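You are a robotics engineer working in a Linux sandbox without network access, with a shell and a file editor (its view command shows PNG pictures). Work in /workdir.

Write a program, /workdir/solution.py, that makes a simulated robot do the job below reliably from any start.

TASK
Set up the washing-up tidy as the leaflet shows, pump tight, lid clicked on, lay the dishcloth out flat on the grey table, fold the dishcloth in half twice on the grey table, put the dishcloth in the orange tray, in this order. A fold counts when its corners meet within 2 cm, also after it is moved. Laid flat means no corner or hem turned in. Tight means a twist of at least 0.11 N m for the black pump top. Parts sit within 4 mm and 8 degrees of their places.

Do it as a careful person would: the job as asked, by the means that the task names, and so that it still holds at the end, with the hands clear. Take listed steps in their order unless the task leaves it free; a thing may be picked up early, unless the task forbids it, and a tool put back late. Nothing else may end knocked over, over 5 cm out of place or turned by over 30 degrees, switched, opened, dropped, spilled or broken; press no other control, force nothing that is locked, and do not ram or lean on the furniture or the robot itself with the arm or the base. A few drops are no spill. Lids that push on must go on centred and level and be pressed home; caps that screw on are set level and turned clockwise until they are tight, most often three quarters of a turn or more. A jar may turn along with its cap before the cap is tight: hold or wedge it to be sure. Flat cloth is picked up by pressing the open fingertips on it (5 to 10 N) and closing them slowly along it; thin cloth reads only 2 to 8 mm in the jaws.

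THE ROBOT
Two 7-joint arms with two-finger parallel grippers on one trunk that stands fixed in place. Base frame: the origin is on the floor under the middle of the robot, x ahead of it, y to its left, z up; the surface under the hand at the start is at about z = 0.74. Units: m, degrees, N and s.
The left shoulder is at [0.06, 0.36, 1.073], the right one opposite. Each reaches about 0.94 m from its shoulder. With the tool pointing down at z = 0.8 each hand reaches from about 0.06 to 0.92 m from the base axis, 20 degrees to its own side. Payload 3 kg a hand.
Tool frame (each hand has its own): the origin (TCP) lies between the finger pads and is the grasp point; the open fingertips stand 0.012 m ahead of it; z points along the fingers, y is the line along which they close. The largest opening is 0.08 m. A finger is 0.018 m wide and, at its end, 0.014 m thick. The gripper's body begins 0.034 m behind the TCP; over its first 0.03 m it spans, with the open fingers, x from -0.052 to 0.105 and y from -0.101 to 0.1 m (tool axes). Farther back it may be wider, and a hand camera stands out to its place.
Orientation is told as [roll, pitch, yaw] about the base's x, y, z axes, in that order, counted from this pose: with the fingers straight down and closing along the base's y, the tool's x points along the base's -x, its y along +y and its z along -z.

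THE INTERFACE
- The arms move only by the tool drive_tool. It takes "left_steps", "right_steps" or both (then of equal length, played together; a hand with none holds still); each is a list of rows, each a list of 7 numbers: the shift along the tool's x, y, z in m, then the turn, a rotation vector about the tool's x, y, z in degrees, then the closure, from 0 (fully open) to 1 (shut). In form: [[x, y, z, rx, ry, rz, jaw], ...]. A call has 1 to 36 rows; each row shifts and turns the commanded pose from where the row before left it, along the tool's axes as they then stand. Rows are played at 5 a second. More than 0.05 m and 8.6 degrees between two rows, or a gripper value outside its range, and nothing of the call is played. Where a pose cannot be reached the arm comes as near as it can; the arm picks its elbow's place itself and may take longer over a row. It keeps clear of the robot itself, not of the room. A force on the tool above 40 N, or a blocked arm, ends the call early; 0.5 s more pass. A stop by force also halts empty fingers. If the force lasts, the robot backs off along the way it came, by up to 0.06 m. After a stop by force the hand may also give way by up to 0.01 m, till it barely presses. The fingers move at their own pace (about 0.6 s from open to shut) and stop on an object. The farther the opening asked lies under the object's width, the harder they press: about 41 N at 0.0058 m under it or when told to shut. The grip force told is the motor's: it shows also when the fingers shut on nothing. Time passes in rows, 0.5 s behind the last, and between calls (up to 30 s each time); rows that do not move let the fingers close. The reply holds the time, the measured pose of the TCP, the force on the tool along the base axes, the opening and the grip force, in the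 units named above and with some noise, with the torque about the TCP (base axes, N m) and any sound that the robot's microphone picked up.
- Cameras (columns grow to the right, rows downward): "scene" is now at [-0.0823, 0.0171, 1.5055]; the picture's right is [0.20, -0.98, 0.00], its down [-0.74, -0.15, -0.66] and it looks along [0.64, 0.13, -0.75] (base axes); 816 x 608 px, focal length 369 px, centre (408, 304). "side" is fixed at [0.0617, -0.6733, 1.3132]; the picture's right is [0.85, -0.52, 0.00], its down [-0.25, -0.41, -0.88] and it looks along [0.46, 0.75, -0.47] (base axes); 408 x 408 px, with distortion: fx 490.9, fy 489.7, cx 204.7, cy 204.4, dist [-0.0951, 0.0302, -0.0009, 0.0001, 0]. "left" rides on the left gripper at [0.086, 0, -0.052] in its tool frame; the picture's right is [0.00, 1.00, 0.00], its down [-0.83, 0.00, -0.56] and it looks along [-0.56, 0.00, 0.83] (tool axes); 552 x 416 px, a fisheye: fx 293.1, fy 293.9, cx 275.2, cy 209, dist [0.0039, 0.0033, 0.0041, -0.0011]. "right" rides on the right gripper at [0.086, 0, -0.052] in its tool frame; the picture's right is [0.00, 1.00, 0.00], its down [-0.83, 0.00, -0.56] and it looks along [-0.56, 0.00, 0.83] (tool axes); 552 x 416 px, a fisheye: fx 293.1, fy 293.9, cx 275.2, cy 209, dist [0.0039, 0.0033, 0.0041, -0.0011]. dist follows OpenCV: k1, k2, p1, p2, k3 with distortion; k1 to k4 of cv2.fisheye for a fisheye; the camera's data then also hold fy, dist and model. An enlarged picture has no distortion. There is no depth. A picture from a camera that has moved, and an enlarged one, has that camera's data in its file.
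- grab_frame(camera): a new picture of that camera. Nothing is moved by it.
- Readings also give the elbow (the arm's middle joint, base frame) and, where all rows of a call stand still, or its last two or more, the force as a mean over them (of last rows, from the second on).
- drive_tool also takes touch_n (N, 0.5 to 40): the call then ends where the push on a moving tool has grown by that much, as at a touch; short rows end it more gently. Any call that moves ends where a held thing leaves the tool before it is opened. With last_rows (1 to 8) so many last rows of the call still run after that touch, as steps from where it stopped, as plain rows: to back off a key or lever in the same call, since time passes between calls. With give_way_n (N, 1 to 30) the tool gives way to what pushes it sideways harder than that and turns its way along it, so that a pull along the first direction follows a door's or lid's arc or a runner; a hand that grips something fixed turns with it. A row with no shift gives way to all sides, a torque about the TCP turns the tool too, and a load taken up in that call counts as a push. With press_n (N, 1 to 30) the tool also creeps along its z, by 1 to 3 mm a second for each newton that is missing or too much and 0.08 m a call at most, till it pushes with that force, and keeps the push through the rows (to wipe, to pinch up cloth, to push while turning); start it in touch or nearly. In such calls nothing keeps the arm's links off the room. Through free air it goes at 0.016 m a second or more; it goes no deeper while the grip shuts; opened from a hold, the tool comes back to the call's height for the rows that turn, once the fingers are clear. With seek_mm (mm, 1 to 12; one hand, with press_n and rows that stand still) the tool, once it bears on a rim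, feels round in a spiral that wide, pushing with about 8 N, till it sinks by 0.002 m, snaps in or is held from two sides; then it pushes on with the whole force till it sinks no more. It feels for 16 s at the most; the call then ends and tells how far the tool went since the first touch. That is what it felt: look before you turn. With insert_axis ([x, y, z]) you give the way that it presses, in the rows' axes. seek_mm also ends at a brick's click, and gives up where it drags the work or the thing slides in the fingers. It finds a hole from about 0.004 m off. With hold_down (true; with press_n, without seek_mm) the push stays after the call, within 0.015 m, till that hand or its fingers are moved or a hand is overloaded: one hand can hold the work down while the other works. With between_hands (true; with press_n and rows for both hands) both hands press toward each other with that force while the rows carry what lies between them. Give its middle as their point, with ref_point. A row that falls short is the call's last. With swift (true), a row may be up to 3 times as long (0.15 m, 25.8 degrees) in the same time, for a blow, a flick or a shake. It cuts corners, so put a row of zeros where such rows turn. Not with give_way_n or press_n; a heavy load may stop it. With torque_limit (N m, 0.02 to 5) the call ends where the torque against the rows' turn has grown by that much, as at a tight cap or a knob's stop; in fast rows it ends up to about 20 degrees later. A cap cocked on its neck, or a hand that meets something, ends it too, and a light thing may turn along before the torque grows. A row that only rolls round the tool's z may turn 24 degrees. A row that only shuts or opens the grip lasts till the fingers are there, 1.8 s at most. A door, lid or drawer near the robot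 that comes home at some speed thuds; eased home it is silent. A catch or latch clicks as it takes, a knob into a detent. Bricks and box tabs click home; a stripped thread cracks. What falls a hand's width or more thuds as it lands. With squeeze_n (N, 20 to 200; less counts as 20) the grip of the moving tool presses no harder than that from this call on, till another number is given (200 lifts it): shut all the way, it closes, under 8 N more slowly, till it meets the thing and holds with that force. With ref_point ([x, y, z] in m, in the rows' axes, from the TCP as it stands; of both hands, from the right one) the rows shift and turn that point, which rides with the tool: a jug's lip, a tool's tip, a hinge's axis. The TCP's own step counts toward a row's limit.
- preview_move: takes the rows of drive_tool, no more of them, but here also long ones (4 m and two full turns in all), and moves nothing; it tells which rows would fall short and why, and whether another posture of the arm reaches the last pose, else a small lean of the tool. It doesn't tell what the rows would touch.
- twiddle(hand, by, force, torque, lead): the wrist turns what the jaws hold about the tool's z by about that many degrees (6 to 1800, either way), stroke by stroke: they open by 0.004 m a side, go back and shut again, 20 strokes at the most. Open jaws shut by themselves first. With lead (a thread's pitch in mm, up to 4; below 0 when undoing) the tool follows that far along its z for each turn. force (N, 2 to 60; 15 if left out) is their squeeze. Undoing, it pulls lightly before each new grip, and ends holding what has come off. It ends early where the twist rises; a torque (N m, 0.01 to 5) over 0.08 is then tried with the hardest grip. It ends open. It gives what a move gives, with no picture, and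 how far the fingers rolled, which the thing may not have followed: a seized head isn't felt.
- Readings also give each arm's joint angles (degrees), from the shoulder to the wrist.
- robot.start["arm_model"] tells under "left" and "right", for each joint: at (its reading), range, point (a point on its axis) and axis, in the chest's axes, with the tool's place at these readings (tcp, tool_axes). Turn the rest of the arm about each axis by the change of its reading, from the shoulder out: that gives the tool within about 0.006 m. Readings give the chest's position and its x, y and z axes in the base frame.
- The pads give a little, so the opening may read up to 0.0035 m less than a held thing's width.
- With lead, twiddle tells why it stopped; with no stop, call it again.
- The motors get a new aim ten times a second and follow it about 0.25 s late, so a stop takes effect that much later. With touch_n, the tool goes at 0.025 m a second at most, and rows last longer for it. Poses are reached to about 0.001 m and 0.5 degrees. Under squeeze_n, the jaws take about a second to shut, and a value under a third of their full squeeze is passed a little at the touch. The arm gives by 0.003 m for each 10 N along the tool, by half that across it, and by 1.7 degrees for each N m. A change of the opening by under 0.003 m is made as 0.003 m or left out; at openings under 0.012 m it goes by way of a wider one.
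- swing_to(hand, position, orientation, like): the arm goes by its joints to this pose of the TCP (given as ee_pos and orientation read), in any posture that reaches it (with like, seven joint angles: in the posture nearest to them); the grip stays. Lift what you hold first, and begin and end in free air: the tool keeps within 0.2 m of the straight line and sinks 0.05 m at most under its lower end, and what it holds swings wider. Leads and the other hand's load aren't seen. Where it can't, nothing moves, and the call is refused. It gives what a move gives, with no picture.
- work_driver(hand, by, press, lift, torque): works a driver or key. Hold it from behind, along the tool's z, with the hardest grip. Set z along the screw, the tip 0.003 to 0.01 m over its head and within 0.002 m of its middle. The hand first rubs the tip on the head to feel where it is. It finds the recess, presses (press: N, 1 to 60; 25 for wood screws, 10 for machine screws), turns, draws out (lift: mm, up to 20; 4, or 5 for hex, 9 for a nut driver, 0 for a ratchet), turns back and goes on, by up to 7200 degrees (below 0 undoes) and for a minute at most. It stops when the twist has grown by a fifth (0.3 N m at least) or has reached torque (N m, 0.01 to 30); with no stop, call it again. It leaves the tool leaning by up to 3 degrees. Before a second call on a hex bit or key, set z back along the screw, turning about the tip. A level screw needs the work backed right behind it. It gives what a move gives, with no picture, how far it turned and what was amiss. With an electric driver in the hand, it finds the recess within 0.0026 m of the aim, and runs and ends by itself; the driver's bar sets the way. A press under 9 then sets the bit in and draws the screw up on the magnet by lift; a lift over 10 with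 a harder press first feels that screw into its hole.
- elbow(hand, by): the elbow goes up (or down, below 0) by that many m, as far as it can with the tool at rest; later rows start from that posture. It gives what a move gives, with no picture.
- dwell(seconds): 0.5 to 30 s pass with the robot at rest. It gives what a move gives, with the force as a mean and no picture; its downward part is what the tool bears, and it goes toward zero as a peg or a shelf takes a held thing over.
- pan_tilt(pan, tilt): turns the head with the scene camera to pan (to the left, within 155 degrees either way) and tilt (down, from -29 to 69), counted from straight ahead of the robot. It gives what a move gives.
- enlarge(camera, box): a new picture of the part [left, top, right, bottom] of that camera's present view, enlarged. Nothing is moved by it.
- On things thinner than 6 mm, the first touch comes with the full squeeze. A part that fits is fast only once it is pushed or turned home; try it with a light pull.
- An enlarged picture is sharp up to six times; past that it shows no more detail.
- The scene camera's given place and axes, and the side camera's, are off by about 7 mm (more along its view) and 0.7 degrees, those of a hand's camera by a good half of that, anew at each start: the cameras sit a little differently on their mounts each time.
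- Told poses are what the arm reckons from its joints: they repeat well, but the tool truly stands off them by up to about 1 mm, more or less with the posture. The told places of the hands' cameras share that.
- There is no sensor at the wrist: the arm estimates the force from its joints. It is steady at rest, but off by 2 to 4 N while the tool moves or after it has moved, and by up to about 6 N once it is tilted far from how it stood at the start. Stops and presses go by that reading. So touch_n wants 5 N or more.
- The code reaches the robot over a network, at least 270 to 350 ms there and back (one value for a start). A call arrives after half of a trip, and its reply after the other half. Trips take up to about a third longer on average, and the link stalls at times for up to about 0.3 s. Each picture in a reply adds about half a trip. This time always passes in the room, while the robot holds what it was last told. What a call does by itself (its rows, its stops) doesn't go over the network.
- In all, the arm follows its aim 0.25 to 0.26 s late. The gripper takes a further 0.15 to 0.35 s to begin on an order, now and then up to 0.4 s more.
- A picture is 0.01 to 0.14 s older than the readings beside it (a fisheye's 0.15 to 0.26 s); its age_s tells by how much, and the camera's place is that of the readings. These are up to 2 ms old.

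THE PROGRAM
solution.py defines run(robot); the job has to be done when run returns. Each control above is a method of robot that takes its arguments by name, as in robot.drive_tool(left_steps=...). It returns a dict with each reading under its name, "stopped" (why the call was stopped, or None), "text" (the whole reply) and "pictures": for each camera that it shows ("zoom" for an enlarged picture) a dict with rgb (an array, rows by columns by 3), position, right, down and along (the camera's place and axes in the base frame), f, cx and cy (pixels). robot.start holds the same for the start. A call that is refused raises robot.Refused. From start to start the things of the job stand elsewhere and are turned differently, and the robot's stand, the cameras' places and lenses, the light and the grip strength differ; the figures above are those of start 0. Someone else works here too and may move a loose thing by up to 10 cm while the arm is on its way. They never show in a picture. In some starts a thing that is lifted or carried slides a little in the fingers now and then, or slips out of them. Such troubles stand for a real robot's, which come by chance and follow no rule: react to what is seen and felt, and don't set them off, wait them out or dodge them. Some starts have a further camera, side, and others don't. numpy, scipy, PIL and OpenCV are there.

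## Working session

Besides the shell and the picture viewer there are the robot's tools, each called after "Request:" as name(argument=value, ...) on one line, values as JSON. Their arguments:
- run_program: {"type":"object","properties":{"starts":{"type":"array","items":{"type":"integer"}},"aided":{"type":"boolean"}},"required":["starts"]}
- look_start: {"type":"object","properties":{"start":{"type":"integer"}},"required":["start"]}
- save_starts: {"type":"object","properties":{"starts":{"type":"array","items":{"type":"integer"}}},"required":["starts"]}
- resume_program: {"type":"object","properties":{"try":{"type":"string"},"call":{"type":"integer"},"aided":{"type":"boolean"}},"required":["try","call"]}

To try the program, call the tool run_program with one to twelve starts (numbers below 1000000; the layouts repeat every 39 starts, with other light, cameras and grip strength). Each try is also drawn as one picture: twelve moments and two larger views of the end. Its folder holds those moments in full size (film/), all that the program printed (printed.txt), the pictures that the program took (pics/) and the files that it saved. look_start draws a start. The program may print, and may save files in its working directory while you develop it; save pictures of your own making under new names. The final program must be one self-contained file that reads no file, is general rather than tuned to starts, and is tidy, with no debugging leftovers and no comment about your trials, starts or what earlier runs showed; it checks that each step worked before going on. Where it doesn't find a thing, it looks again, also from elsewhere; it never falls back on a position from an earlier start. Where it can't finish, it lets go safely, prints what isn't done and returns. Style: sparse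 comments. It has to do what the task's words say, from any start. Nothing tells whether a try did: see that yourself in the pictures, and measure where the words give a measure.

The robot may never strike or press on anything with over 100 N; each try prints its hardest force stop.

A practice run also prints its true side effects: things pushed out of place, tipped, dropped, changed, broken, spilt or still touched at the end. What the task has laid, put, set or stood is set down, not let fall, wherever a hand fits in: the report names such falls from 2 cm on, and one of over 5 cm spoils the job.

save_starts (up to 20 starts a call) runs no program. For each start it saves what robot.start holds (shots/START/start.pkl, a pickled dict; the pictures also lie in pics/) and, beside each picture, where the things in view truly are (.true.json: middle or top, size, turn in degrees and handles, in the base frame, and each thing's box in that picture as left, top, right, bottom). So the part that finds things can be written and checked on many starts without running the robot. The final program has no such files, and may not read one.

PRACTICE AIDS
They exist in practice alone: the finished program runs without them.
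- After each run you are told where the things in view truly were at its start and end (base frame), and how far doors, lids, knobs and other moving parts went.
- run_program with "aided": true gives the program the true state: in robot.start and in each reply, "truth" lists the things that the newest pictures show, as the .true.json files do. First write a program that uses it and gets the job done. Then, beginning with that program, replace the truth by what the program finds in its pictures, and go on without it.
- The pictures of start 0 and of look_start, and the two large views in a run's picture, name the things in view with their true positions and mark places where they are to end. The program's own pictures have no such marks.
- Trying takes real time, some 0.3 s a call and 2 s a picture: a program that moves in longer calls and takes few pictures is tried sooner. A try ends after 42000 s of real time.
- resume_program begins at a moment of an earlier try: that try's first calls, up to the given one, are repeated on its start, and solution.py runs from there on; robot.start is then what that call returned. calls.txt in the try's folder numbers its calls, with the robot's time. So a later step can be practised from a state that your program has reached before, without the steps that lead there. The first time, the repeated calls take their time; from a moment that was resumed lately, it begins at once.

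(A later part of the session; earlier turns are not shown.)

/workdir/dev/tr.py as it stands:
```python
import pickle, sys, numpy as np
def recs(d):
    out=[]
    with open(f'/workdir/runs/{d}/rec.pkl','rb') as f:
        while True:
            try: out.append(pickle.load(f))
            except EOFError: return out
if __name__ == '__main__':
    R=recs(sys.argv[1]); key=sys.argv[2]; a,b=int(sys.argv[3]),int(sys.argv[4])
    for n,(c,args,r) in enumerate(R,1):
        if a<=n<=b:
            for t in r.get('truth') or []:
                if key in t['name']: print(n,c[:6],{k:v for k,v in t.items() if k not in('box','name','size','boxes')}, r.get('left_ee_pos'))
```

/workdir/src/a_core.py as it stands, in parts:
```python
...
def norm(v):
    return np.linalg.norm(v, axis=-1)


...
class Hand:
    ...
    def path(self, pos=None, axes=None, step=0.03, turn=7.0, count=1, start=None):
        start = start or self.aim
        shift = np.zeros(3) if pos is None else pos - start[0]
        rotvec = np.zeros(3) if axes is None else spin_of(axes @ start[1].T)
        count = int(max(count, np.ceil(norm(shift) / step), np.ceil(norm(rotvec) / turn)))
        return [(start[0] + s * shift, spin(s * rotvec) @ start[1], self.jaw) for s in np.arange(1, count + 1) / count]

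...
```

```bash
cd /workdir; grep -nE "TROUBLE|FAILED|DONE|relay|short by|moved|PLAN|gap |SEEN (bottle|base)|guesses|STOP" runs/031_start42/log.txt | cut -c1-230 | head -90
```

```text
11:   SEEN base fit 1.07 at [0.5996 0.4334 0.74  ] yaw -4 err [ 1.6 -6.6] true yaw -4 tilt 0 foot 0.740
12:   SEEN bottle fit 1.37 at [0.4017 0.3848 0.74  ] yaw 0 err [ 0.7 -4.2] true yaw -25 tilt 0 foot 0.740
20:   SEEN base fit 2.16 at [0.5999 0.4389 0.74  ] yaw -5 err [ 1.9 -1.1] true yaw -4 tilt 0 foot 0.740
21:   SEEN bottle fit 2.07 at [0.4031 0.3896 0.74  ] yaw 0 err [2.1 0.6] true yaw -25 tilt 0 foot 0.740
41:PLAN bottle 3.7 0.0 0.069 room 0.0037 0.0514
42:PLAN bottle 2.7 0.0 0.074 room 0.0087 0.0514
47:   SEEN bottle fit 1.68 at [0.4011 0.3886 0.74  ] yaw 0 moved [-2.  -1.1] err [ 0.1 -0.4] true yaw -25 tilt 0 foot 0.740
51:   gap 0.0489
52:  #27 t72.2 drive[6]  L[0.4005,0.388,0.934] o[0.0,-0.1,90.1] F[0.4,2.6,0.6] T[-0.28,0.12,-0.01] g0.0389 STOP:row 6 (left hand): the held thing left the tool {'heard': 'thud'}
53:TROUBLE the bottle has slipped
64:   SEEN base fit 2.14 at [0.5999 0.4392 0.74  ] yaw -5 err [ 1.9 -0.8] true yaw -4 tilt 0 foot 0.740
65:   guesses [('bottle', np.float32(0.68)), ('lying bottle', np.float32(1.22))]
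66:   SEEN bottle fit 1.75 at [0.3847 0.3915 0.765 ] yaw 169 err [ 49.7 -10.5] true yaw -108 tilt 90 foot 0.740
77:   SEEN bottle fit 0.97 at [0.4016 0.3886 0.765 ] yaw 173 moved [16.9 -2.9] err [ 66.6 -13.4] true yaw -108 tilt 90 foot 0.740
81:   gap 0.0495
84:PLAN relay 0.05 [0.3868 0.3074 0.769 ] 3.0
86:  #48 t135.4 drive[3] {'touch_n': 6} L[0.3865,0.3077,0.7687] o[-0.3,-15.0,-120.1] F[-0.3,2.0,-0.5] T[-0.45,-0.01,0.0] g0.0493 STOP:row 3 (left hand): touch 
87:   short by -0.0003
97:   SEEN base fit 2.16 at [0.6    0.4391 0.74  ] yaw -5 err [ 2.  -0.9] true yaw -4 tilt 0 foot 0.740
98:   guesses [('bottle', np.float32(0.82)), ('lying bottle', np.float32(1.15))]
99:   SEEN bottle fit 1.65 at [0.36   0.2569 0.765 ] yaw 56 err [-14.  -24.1] true yaw -33 tilt 90 foot 0.735
106:PLAN bottle 4.5 -45.0 0.069 room 0.0017 0.0075
107:PLAN bottle 4.4 65.0 0.069 room 0.0100 0.0173
108:PLAN bottle 4.4 65.0 0.074 room 0.0103 0.0223
113:   SEEN bottle fit 0.80 at [0.3716 0.2746 0.765 ] yaw 58 moved [11.6 17.7] err [-2.4 -6.4] true yaw -33 tilt 90 foot 0.735
115:  #63 t180.4 drive[2] {'touch_n': 8} L[0.4104,0.3379,0.77] o[0.0,-24.7,-121.7] F[0.8,2.1,0.5] T[-0.29,0.21,0.05] g0.0703 STOP:row 2 (left hand): touch 
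116:TROUBLE something is in the way
126:   SEEN base fit 2.15 at [0.6001 0.439  0.74  ] yaw -5 err [ 2.1 -1. ] true yaw -4 tilt 0 foot 0.740
127:   guesses [('bottle', np.float32(0.81)), ('lying bottle', np.float32(1.14))]
128:   SEEN bottle fit 1.62 at [0.3601 0.2567 0.765 ] yaw 56 err [-13.9 -24.3] true yaw -33 tilt 90 foot 0.735
135:PLAN bottle 4.3 -45.0 0.069 room 0.0021 0.0076
140:   SEEN bottle fit 1.21 at [0.3597 0.2572 0.765 ] yaw 59 moved [-0.4  0.5] err [-14.3 -23.8] true yaw -33 tilt 90 foot 0.735
144:   gap 0.049
145:  #80 t234.6 drive[6]  L[0.3957,0.3159,0.884] o[0.2,44.7,58.6] F[0.5,3.6,-1.3] T[-0.45,0.18,0.18] g0.0000 STOP:row 6 (left hand): the held thing left the tool 
146:TROUBLE the bottle has slipped
157:   SEEN base fit 2.11 at [0.6    0.4391 0.74  ] yaw -5 err [ 2.  -0.9] true yaw -4 tilt 0 foot 0.740
158:   guesses [('bottle', np.float32(0.86)), ('lying bottle', np.float32(1.27))]
159:   SEEN bottle fit 1.82 at [0.4416 0.3932 0.765 ] yaw -122 err [28.6 40.2] true yaw -33 tilt 90 foot 0.737
166:PLAN bottle 4.1 -45.0 0.069 room 0.0034 0.0075
167:PLAN bottle 3.1 -45.0 0.074 room 0.0073 0.0144
172:   SEEN bottle fit 1.41 at [0.4396 0.392  0.765 ] yaw -124 moved [-1.9 -1.2] err [26.6 39. ] true yaw -33 tilt 90 foot 0.737
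176:   gap 0.0484
180:   SEEN base fit 0.16 at [0.5957 0.439  0.74  ] yaw -4 moved [-4.2 -0.1] err [-2.3 -1. ] true yaw -4 tilt 0 foot 0.740
181:TROUBLE the base is not where it was
186:  #105 t304.0 drive[4] {'touch_n': 6} L[0.3988,0.331,0.7658] o[-0.4,45.0,-124.1] F[0.6,0.1,0.2] T[-0.11,0.26,0.21] g0.0481 STOP:row 4 (left hand): touch 
187:   short by 0.0008
197:   SEEN base fit 2.15 at [0.6002 0.4391 0.74  ] yaw -5 err [ 2.2 -0.9] true yaw -4 tilt 0 foot 0.740
198:   guesses [('bottle', np.float32(0.86)), ('lying bottle', np.float32(1.26))]
199:   SEEN bottle fit 1.81 at [0.4414 0.3947 0.765 ] yaw -121 err [27.4 40.7] true yaw -33 tilt 90 foot 0.736
206:PLAN bottle 4.1 -45.0 0.069 room 0.0034 0.0075
207:PLAN bottle 3.1 -45.0 0.074 room 0.0073 0.0144
212:   SEEN bottle fit 1.41 at [0.4397 0.3935 0.765 ] yaw -123 moved [-1.8 -1.2] err [25.7 39.5] true yaw -33 tilt 90 foot 0.736
216:   gap 0.0481
220:   SEEN base fit 0.14 at [0.5957 0.4394 0.74  ] yaw -4 moved [-4.4  0.2] err [-2.3 -0.6] true yaw -4 tilt 0 foot 0.740
221:TROUBLE the base is not where it was
226:  #129 t377.0 drive[4] {'touch_n': 6} L[0.3997,0.3321,0.7658] o[0.0,45.3,-122.7] F[1.8,-0.4,0.2] T[-0.03,0.25,0.22] g0.0479 STOP:row 4 (left hand): touch 
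227:   short by 0.0008
237:   SEEN base fit 2.13 at [0.6    0.4391 0.74  ] yaw -5 err [ 2.  -0.9] true yaw -4 tilt 0 foot 0.740
238:   guesses [('bottle', np.float32(0.85)), ('lying bottle', np.float32(1.27))]
239:   SEEN bottle fit 1.81 at [0.4505 0.3884 0.765 ] yaw -120 err [27.5 41.4] true yaw -33 tilt 90 foot 0.730
246:PLAN bottle 3.8 -45.0 0.069 room 0.0034 0.0076
247:PLAN bottle 2.9 -45.0 0.074 room 0.0073 0.0144
252:   SEEN bottle fit 1.40 at [0.4501 0.3862 0.765 ] yaw -124 moved [-0.4 -2.2] err [27.1 39.2] true yaw -33 tilt 90 foot 0.730
256:   gap 0.0483
260:   SEEN base fit 0.16 at [0.595  0.4379 0.74  ] yaw -4 moved [-5.  -1.1] err [-3.  -2.1] true yaw -4 tilt 0 foot 0.740
261:TROUBLE the base is not where it was
266:  #153 t447.7 drive[4] {'touch_n': 6} L[0.4094,0.3241,0.7645] o[-0.1,45.1,-123.6] F[0.4,0.8,0.6] T[-0.22,0.33,-0.05] g0.0481 STOP:row 4 (left hand): touch 
267:   short by -0.0005
271:FAILED the base is not where it was
```

```bash
cd /workdir; grep -nE "TROUBLE|FAILED|DONE|relay|short by|SEEN (brush)|PLAN brush|gap |guesses|STOP:.*left the" runs/031_start134/log.txt | cut -c1-230 | tail -52; echo; grep -nE "TROUBLE|FAILED|DONE|relay|short by|SEEN (bottle)|moved|PLAN|gap |guesses|STOP:.*left the" runs/031_start131/log.txt | cut -c1-200 | head -60
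```

```text
17:   SEEN brush fit 1.78 at [0.4444 0.3611 0.74  ] yaw 0 err [0.4 0.1] true yaw 146 tilt 0 foot 0.740
26:   SEEN brush fit 2.18 at [0.4438 0.3636 0.74  ] yaw 0 err [-0.2  2.6] true yaw 146 tilt 0 foot 0.740
42:TROUBLE the bottle is not where it was
58:   SEEN brush fit 2.19 at [0.444  0.3635 0.74  ] yaw 0 err [-0.   2.5] true yaw 146 tilt 0 foot 0.740
72:   gap 0.0484
81:   short by -0.0002
96:   gap 0.0331
104:   short by 0.0083
112:   short by 0.0021
284:   gap 0.0551
296:   short by -0.0006
302:PLAN brush 1.6 0.0 0.052 room 0.0220 0.0157
307:   SEEN brush fit 0.74 at [0.446  0.3591 0.74  ] yaw 0 moved [ 2.  -4.4] err [ 2.  -1.9] true yaw 146 tilt 0 foot 0.740
311:   gap 0.0316
312:  #220 t434.7 drive[6]  L[0.4458,0.3593,0.8735] o[-0.1,0.1,-39.9] F[1.2,-1.1,-1.1] T[0.04,0.16,0.0] g0.0000 STOP:row 5 (left hand): the held thing left the tool 
313:TROUBLE the brush has slipped
328:   guesses [('brush', np.float32(0.65)), ('lying brush', np.float32(1.04))]
329:   SEEN brush fit 1.74 at [0.489  0.4259 0.7635] yaw -105 err [ 0.  27.9] true yaw 111 tilt 92 foot 0.736
334:   SEEN brush fit 1.21 at [0.4925 0.4306 0.7635] yaw -119 moved [3.5 4.7] err [ 3.5 32.6] true yaw 111 tilt 92 foot 0.736
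338:   gap 0.0339
341:PLAN relay 0.032 [0.4316 0.252  0.7675] 2.7
344:   short by -0.0003
358:   guesses [('brush', np.float32(0.65)), ('lying brush', np.float32(0.99))]
359:   SEEN brush fit 1.66 at [0.44   0.2882 0.7635] yaw -137 err [27.  16.2] true yaw 170 tilt 92 foot 0.734
360:PLAN brush 3.3 -45.0 0.052 room 0.0068 0.0091
365:   SEEN brush fit 0.98 at [0.4328 0.2816 0.7635] yaw -134 moved [-7.2 -6.6] err [19.8  9.6] true yaw 170 tilt 92 foot 0.734
368:TROUBLE something is in the way
382:   guesses [('brush', np.float32(0.66)), ('lying brush', np.float32(0.98))]
383:   SEEN brush fit 1.63 at [0.4397 0.2878 0.7635] yaw -137 err [26.7 15.8] true yaw 170 tilt 92 foot 0.733
384:PLAN brush 3.2 -45.0 0.052 room 0.0073 0.0091
389:   SEEN brush fit 0.95 at [0.4305 0.2805 0.7635] yaw -130 moved [-9.2 -7.3] err [17.5  8.5] true yaw 170 tilt 92 foot 0.733
392:TROUBLE something is in the way
406:   guesses [('brush', np.float32(0.62)), ('lying brush', np.float32(1.02))]
407:   SEEN brush fit 1.70 at [0.4462 0.2764 0.7635] yaw -155 err [33.2  4.4] true yaw 170 tilt 92 foot 0.733
408:PLAN brush 3.4 -45.0 0.052 room 0.0087 0.0091
413:   SEEN brush fit 0.87 at [0.4422 0.2715 0.7635] yaw -156 moved [-4.  -4.8] err [29.2 -0.5] true yaw 170 tilt 92 foot 0.733
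417:   gap 0.0348
418:TROUBLE the grip on the brush has missed
432:   guesses [('brush', np.float32(0.66)), ('lying brush', np.float32(1.08))]
433:   SEEN brush fit 1.81 at [0.4513 0.2861 0.7635] yaw -138 err [31.3 14.1] true yaw -170 tilt 92 foot 0.737
434:PLAN brush 2.9 -45.0 0.052 room 0.0087 0.0091
439:   SEEN brush fit 0.96 at [0.4475 0.2822 0.7635] yaw -134 moved [-3.7 -3.9] err [27.5 10.2] true yaw -170 tilt 92 foot 0.737
443:   gap 0.0
444:TROUBLE the grip on the brush has missed
458:   guesses [('brush', np.float32(0.59)), ('lying brush', np.float32(1.05))]
459:   SEEN brush fit 1.75 at [0.6552 0.3221 0.7635] yaw -115 err [14.2 32.1] true yaw 8 tilt 92 foot 0.731
460:PLAN brush 2.8 -45.0 0.052 room 0.0067 0.0091
465:   SEEN brush fit 1.20 at [0.6629 0.3205 0.7635] yaw -117 moved [ 7.7 -1.6] err [21.9 30.5] true yaw 8 tilt 92 foot 0.731
468:TROUBLE something is in the way
472:FAILED something is in the way

12:   SEEN bottle fit 1.22 at [0.5223 0.312  0.74  ] yaw 0 err [5.3 3. ] true yaw 78 tilt 0 foot 0.740
21:   SEEN bottle fit 1.94 at [0.5182 0.3094 0.74  ] yaw 0 err [1.2 0.4] true yaw 78 tilt 0 foot 0.740
48:PLAN bottle 2.3 0.0 0.069 room 0.0037 0.0630
49:PLAN bottle 1.5 0.0 0.074 room 0.0087 0.0680
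54:   SEEN bottle fit 1.72 at [0.5182 0.3084 0.74  ] yaw 0 moved [ 0. -1.] err [ 1.2 -0.6] true yaw 78 tilt 0 foot 0.740
58:   gap 0.0484
63:TROUBLE toppled bottle
74:   guesses [('bottle', np.float32(0.74)), ('lying bottle', np.float32(1.09))]
75:   SEEN bottle fit 1.56 at [0.4746 0.2694 0.765 ] yaw 41 err [-20.4 -20.6] true yaw 130 tilt 90 foot 0.730
86:   SEEN bottle fit 1.08 at [0.4736 0.2746 0.765 ] yaw 41 moved [-1.   5.2] err [-21.4 -15.4] true yaw 130 tilt 90 foot 0.730
90:   gap 0.0487
93:PLAN relay 0.05 [0.4942 0.0903 0.769 ] 2.0
96:   short by -0.0002
107:   guesses [('bottle', np.float32(0.68)), ('lying bottle', np.float32(1.22))]
108:   SEEN bottle fit 1.74 at [0.5048 0.0969 0.765 ] yaw 157 err [ 46.8 -12.1] true yaw 62 tilt 90 foot 0.730
115:TROUBLE the bottle cannot be reached
126:   guesses [('bottle', np.float32(0.68)), ('lying bottle', np.float32(1.22))]
127:   SEEN bottle fit 1.74 at [0.5011 0.0881 0.765 ] yaw 149 err [ 43.1 -20.9] true yaw 62 tilt 90 foot 0.730
138:   SEEN bottle fit 1.06 at [0.5022 0.0865 0.765 ] yaw 152 moved [ 1.1 -1.6] err [ 44.2 -22.5] true yaw 62 tilt 90 foot 0.730
142:   gap 0.0484
145:PLAN relay 0.05 [0.4848 0.0669 0.769 ] 1.9
148:   short by -0.0003
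159:   guesses [('bottle', np.float32(0.6)), ('lying bottle', np.float32(0.98))]
160:   SEEN bottle fit 1.39 at [0.4603 0.0399 0.765 ] yaw 59 err [-15.7 -21.1] true yaw 151 tilt 90 foot 0.730
167:PLAN bottle 2.9 -45.0 0.069 room 0.0034 0.0295
172:   SEEN bottle fit 1.03 at [0.4624 0.0377 0.765 ] yaw 64 moved [ 2.1 -2.2] err [-13.6 -23.3] true yaw 151 tilt 90 foot 0.730
176:   gap 0.049
180:   SEEN base fit 0.80 at [0.7682 0.2867 0.74  ] yaw -76 moved [-0.8  2.1] err [0.2 0.7] true yaw -75 tilt 0 foot 0.740
181:   SEEN bottle well fit 0.15 at [0.7514 0.3536 0.74  ] yaw 0 moved [ 0.4 -1. ] err [ 1.5 -0. ] true yaw -75 tilt 0 foot 0.740
185:   short by 0.0237
216:TROUBLE the bottle does not go into its place
222:   short by 0.0004
233:   guesses [('bottle', np.float32(0.55)), ('bottle', np.float32(0.37)), ('bottle', np.float32(0.24)), ('lying bottle', np.float32(0.97))]
234:   SEEN bottle fit 1.39 at [0.4561 0.0376 0.765 ] yaw 61 err [-17.9 -24.4] true yaw 154 tilt 90 foot 0.730
241:PLAN bottle 2.9 -45.0 0.069 room 0.0034 0.0295
246:   SEEN bottle fit 1.05 at [0.4614 0.0371 0.765 ] yaw 64 moved [ 5.2 -0.5] err [-12.6 -24.9] true yaw 154 tilt 90 foot 0.730
250:   gap 0.049
254:   SEEN base fit 0.79 at [0.7681 0.2871 0.74  ] yaw -76 moved [-0.7  2.4] err [0.1 1.1] true yaw -75 tilt 0 foot 0.740
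255:   SEEN bottle well fit 0.15 at [0.7513 0.3538 0.74  ] yaw 0 moved [ 0.2 -1.3] err [1.4 0.2] true yaw -75 tilt 0 foot 0.740
259:   short by 0.0221
290:TROUBLE the bottle does not go into its place
296:   short by 0.0000
307:   guesses [('bottle', np.float32(0.6)), ('bottle', np.float32(0.36)), ('bottle', np.float32(0.24)), ('lying bottle', np.float32(1.02))]
308:   SEEN bottle fit 1.45 at [0.46   0.0345 0.765 ] yaw 60 err [-18.  -23.5] true yaw 154 tilt 90 foot 0.730
315:PLAN bottle 2.9 -45.0 0.069 room 0.0034 0.0295
316:PLAN bottle 2.8 -45.0 0.074 room 0.0042 0.0321
321:   SEEN bottle fit 1.06 at [0.4661 0.0342 0.765 ] yaw 68 moved [ 6.1 -0.3] err [-11.9 -23.8] true yaw 154 tilt 90 foot 0.730
325:   gap 0.0487
329:   SEEN base fit 0.73 at [0.7677 0.2868 0.74  ] yaw -76 moved [-1.2  2.1] err [-0.3  0.8] true yaw -75 tilt 0 foot 0.740
330:   SEEN bottle well fit 0.01 at [0.7489 0.3532 0.74  ] yaw 0 moved [-1.4 -1.4] err [-1.  -0.4] true yaw -75 tilt 0 foot 0.740
334:   short by 0.0234
365:TROUBLE the bottle does not go into its place
371:   short by -0.0001
382:   guesses [('bottle', np.float32(0.63)), ('bottle', np.float32(0.39)), ('bottle', np.float32(0.24)), ('lying bottle', np.float32(0.99))]
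383:   SEEN bottle fit 1.41 at [0.4608 0.0342 0.765 ] yaw 64 err [-15.2 -24.8] true yaw 158 tilt 90 foot 0.730
390:PLAN bottle 3.0 -45.0 0.069 room 0.0034 0.0294
391:PLAN bottle 2.4 -45.0 0.074 room 0.0068 0.0320
396:   SEEN bottle fit 1.08 at [0.4667 0.0341 0.765 ] yaw 72 moved [ 6.  -0.1] err [ -9.3 -24.9] true yaw 158 tilt 90 foot 0.730
400:   gap 0.0487
404:   SEEN base fit 0.72 at [0.7676 0.2869 0.74  ] yaw -76 moved [-1.2  2.1] err [-0.4  0.9] true yaw -75 tilt 0 foot 0.740
```

```bash
cd /workdir; cat > dev/mv.py <<'E'
import glob, os, sys, numpy as np, pickle
sys.path.insert(0,'/workdir/dev')
from tr import recs
# jumps of things while no hand is near; and slips
tot=0
for d in sorted(os.listdir('/workdir/runs')):
    if not os.path.exists(f'/workdir/runs/{d}/rec.pkl'): continue
    try: R=recs(d)
    except Exception as e: continue
    last={}; ev=[]; L=Rr=None; picks=0
    for n,(c,a,r) in enumerate(R,1):
        pl=L
        if 'left_ee_pos' in r: L=np.array(r['left_ee_pos']); Rr=np.array(r['right_ee_pos'])
        if r.get('stopped') and 'left the tool' in r['stopped']: ev.append(f'SLIP#{n}(z{L[2]:.2f})')
        for t in r.get('truth') or []:
            p=np.array(t['centre'])
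            if t['name'] in last and 'cloth' not in t['name'] and L is not None and pl is not None:
                q=last[t['name']]
                if np.linalg.norm(p-q)>0.015 and abs(p[2]-q[2])<0.003 and min(np.linalg.norm(L-p),np.linalg.norm(Rr-p))>0.06 and np.linalg.norm(pl-q)>0.06:
                    ev.append(f"{t['name']}#{n}({1000*np.linalg.norm(p-q):.0f})")
            last[t['name']]=p
    if last: print(d, len(R), ' '.join(ev[:7]))
E
python3 dev/mv.py | awk 'NF>2' | cut -c1-200; python3 dev/mv.py | wc -l
```

```text
0Traceback (most recent call last):
  File "/workdir/dev/mv.py", line 11, in <module>
    for n,(c,a,r) in enumerate(R,1):
          ^^^^^^^
ValueError: too many values to unpack (expected 3)
Traceback (most recent call last):
  File "/workdir/dev/mv.py", line 11, in <module>
    for n,(c,a,r) in enumerate(R,1):
          ^^^^^^^
ValueError: too many values to unpack (expected 3)
```

```bash
cd /workdir; sed -i 's/for n,(c,a,r) in enumerate(R,1):/for n,(c,a,r,*_) in enumerate(R,1):/' dev/mv.py; python3 dev/mv.py > /tmp/mv.txt; awk 'NF>2' /tmp/mv.txt | cut -c1-170; wc -l /tmp/mv.txt
```

```text
0 /tmp/mv.txtTraceback (most recent call last):
  File "/workdir/dev/mv.py", line 14, in <module>
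    if r.get('stopped') and 'left the tool' in r['stopped']: ev.append(f'SLIP#{n}(z{L[2]:.2f})')
       ^^^^^
AttributeError: 'tuple' object has no attribute 'get'
```

```bash
cd /workdir; sed -i 's/^    last={}; ev=\[\]/    if not R or len(R[0])!=3 or not isinstance(R[0][2],dict): continue\n    last={}; ev=[]/' dev/mv.py; python3 dev/mv.py > /tmp/mv.txt; awk 'NF>2' /tmp/mv.txt | cut -c1-170; wc -l /tmp/mv.txt
```

```text
0 /tmp/mv.txtTraceback (most recent call last):
  File "/workdir/dev/mv.py", line 17, in <module>
    p=np.array(t['centre'])
               ~^^^^^^^^^^
KeyError: 'centre'
```

```bash
cd /workdir; sed -i "s/            p=np.array(t\['centre'\])/            if 'centre' not in t: continue\n            p=np.array(t['centre'])/" dev/mv.py; python3 dev/mv.py > /tmp/mv.txt; awk 'NF>2' /tmp/mv.txt | cut -c1-170; wc -l /tmp/mv.txt
```

```text
009_start0 12 brown soap bottle#8(53)
011_start132 79 SLIP#27(z0.84) pump block#28(40)
011_start15 106 SLIP#27(z0.83) pump block#28(61)
011_start166 112 brown soap bottle#8(81) SLIP#33(z0.84) pump block#34(53)
013_start0 112 orange tray#10(389)
013_start10 17 orange tray#9(300)
013_start11 21 orange tray#12(353)
013_start12 97 orange tray#9(286) SLIP#77(z0.82)
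013_start14 36 orange tray#10(405)
013_start15 54 orange tray#9(312)
013_start16 37 orange tray#9(245)
013_start17 18 orange tray#9(324)
013_start19 104 orange tray#11(353)
013_start4 30 orange tray#9(381)
013_start7 20 orange tray#11(333)
013_start9 107 orange tray#10(286)
014_start0 57 orange tray#9(388)
014_start10 72 orange tray#8(299)
014_start11 102 orange tray#11(353)
014_start12 56 orange tray#8(286)
014_start14 83 orange tray#9(405)
014_start15 90 orange tray#8(312)
014_start16 90 orange tray#8(245)
014_start17 67 orange tray#8(324)
014_start19 80 orange tray#10(353)
014_start4 12 orange tray#8(380)
014_start7 147 orange tray#10(333)
014_start9 113 orange tray#9(286)
015_start0 159 orange tray#9(389) orange tray#140(390)
015_start10 124 orange tray#8(301) orange tray#106(301)
015_start11 139 orange tray#9(353) orange tray#119(354)
015_start12 157 orange tray#8(286) orange tray#139(287)
015_start13 105 orange tray#8(325)
015_start14 115 orange tray#9(406) orange tray#96(406)
015_start15 156 orange tray#8(313) orange tray#138(313)
015_start16 141 orange tray#8(245) orange tray#121(246)
015_start19 162 orange tray#10(353) orange tray#144(352)
015_start4 14 orange tray#8(383)
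015_start7 140 orange tray#10(334) orange tray#121(335)
015_start9 160 orange tray#9(286) orange tray#144(286)
016_start0 109 orange tray#23(390) orange tray#102(409)
016_start1 252 orange tray#23(304) SLIP#73(z0.77) orange tray#209(329) orange tray#248(43)
016_start10 227 orange tray#23(301) orange tray#207(329)
016_start11 150 orange tray#23(353)
016_start14 194 orange tray#23(406) orange tray#162(409)
016_start15 244 orange tray#23(314) orange tray#214(329) orange tray#240(20)
016_start16 188 orange tray#23(245) orange tray#144(408) orange tray#164(20) orange tray#184(146)
016_start2 130 orange tray#23(249) SLIP#108(z0.75)
016_start3 216 orange tray#23(365) brush dish#168(20) orange tray#181(329) orange tray#212(36)
016_start7 270 orange tray#23(335) orange tray#228(381) orange tray#266(46)
016_start8 78 orange tray#23(381)
016_start9 268 orange tray#23(286) SLIP#75(z0.75) orange tray#229(409) orange tray#264(126)
018_start0 50 orange tray#45(39)
023_start0 44 SLIP#36(z0.86)
025_start0 73 orange tray#47(390)
026_start51 240 tidy base#98(39) brown soap bottle#98(28) SLIP#102(z0.85)
026_start55 122 SLIP#43(z0.89)
027_start42 320 SLIP#158(z0.89) SLIP#299(z0.92)
027_start43 298 brush dish#209(29) brush dish#210(58)
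027_start52 184 brown soap bottle#26(60)
027_start55 307 SLIP#226(z0.87) round pot brush#238(77)
028_start0 157 orange tray#27(383) orange tray#141(381)
028_start10 1480 orange tray#27(276)
028_start11 168 orange tray#33(330) orange tray#152(329)
028_start12 1031 orange tray#33(280) brown soap bottle#224(81) SLIP#403(z0.75) orange tray#1015(288)
028_start14 922 orange tray#47(400) orange tray#357(400) orange tray#393(399) SLIP#424(z0.76) SLIP#535(z0.75) SLIP#564(z0.75) orange tray#906(405)
028_start19 1354 orange tray#28(349) SLIP#455(z0.80) SLIP#904(z0.76) SLIP#1033(z0.76) orange tray#1349(349)
028_start2 141 orange tray#27(224) orange tray#127(223)
028_start4 754 orange tray#41(377) orange tray#250(365) orange tray#264(86) orange tray#315(381) orange tray#724(369) orange tray#738(88)
028_start6 855 orange tray#26(347) orange tray#851(346)
028_start7 542 orange tray#28(310) orange tray#538(306)
028_start8 211 orange tray#27(356) black pump top#148(22) orange tray#195(360)
028_start9 141 orange tray#39(280) orange tray#137(279)
029_start43 223 orange tray#35(376) orange tray#193(365) orange tray#207(90)
029_start44 283 orange tray#27(256) orange tray#267(256)
029_start45 261 orange tray#38(345) SLIP#156(z0.76)
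029_start46 220 orange tray#40(309) orange tray#203(306)
029_start48 177 orange tray#27(281) orange tray#161(278)
029_start49 365 orange tray#33(277)
029_start51 281 orange tray#33(284)
029_start52 301 orange tray#47(298) wooden tin lid#181(16) wooden tin lid#189(17)
029_start53 174 orange tray#35(398) orange tray#158(406)
029_start54 277 orange tray#41(287)
029_start55 190 orange tray#27(240) orange tray#172(238)
029_start58 183 orange tray#28(348) orange tray#166(348)
030_start42 242 SLIP#219(z0.92)
030_start47 352 brush dish#159(90) orange tray#259(355)
030_start51 334 orange tray#259(283)
030_start52 353 brown soap bottle#28(61) orange tray#292(296)
030_start55 337 orange tray#270(240)
030_start83 197 orange tray#39(255) SLIP#157(z0.77)
030_start84 290 orange tray#26(345) orange tray#188(343)
030_start88 314 orange tray#27(276) orange tray#156(274)
030_start90 299 orange tray#26(283)
030_start91 294 orange tray#46(299) orange tray#209(296)
030_start93 324 orange tray#46(289) orange tray#170(288)
030_start96 288 orange tray#33(264)
031_start117 126 brown soap bottle#27(90) brown soap bottle#28(40)
031_start118 413 SLIP#22(z0.93) orange tray#252(282) orange tray#397(282)
031_start119 511 round pot brush#282(100) orange tray#361(225) orange tray#495(223)
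031_start121 217 SLIP#27(z0.92)
031_start126 234 round pot brush#188(26)
031_start129 529 SLIP#227(z0.89) brush dish#240(65) orange tray#333(284)
031_start134 322 brown soap bottle#16(69) SLIP#220(z0.87) round pot brush#304(89)
031_start42 157 SLIP#27(z0.93) SLIP#80(z0.88)
031_start83 488 orange tray#39(255)
031_start90 473 orange tray#26(282) orange tray#201(281)
147 /tmp/mv.txt
```

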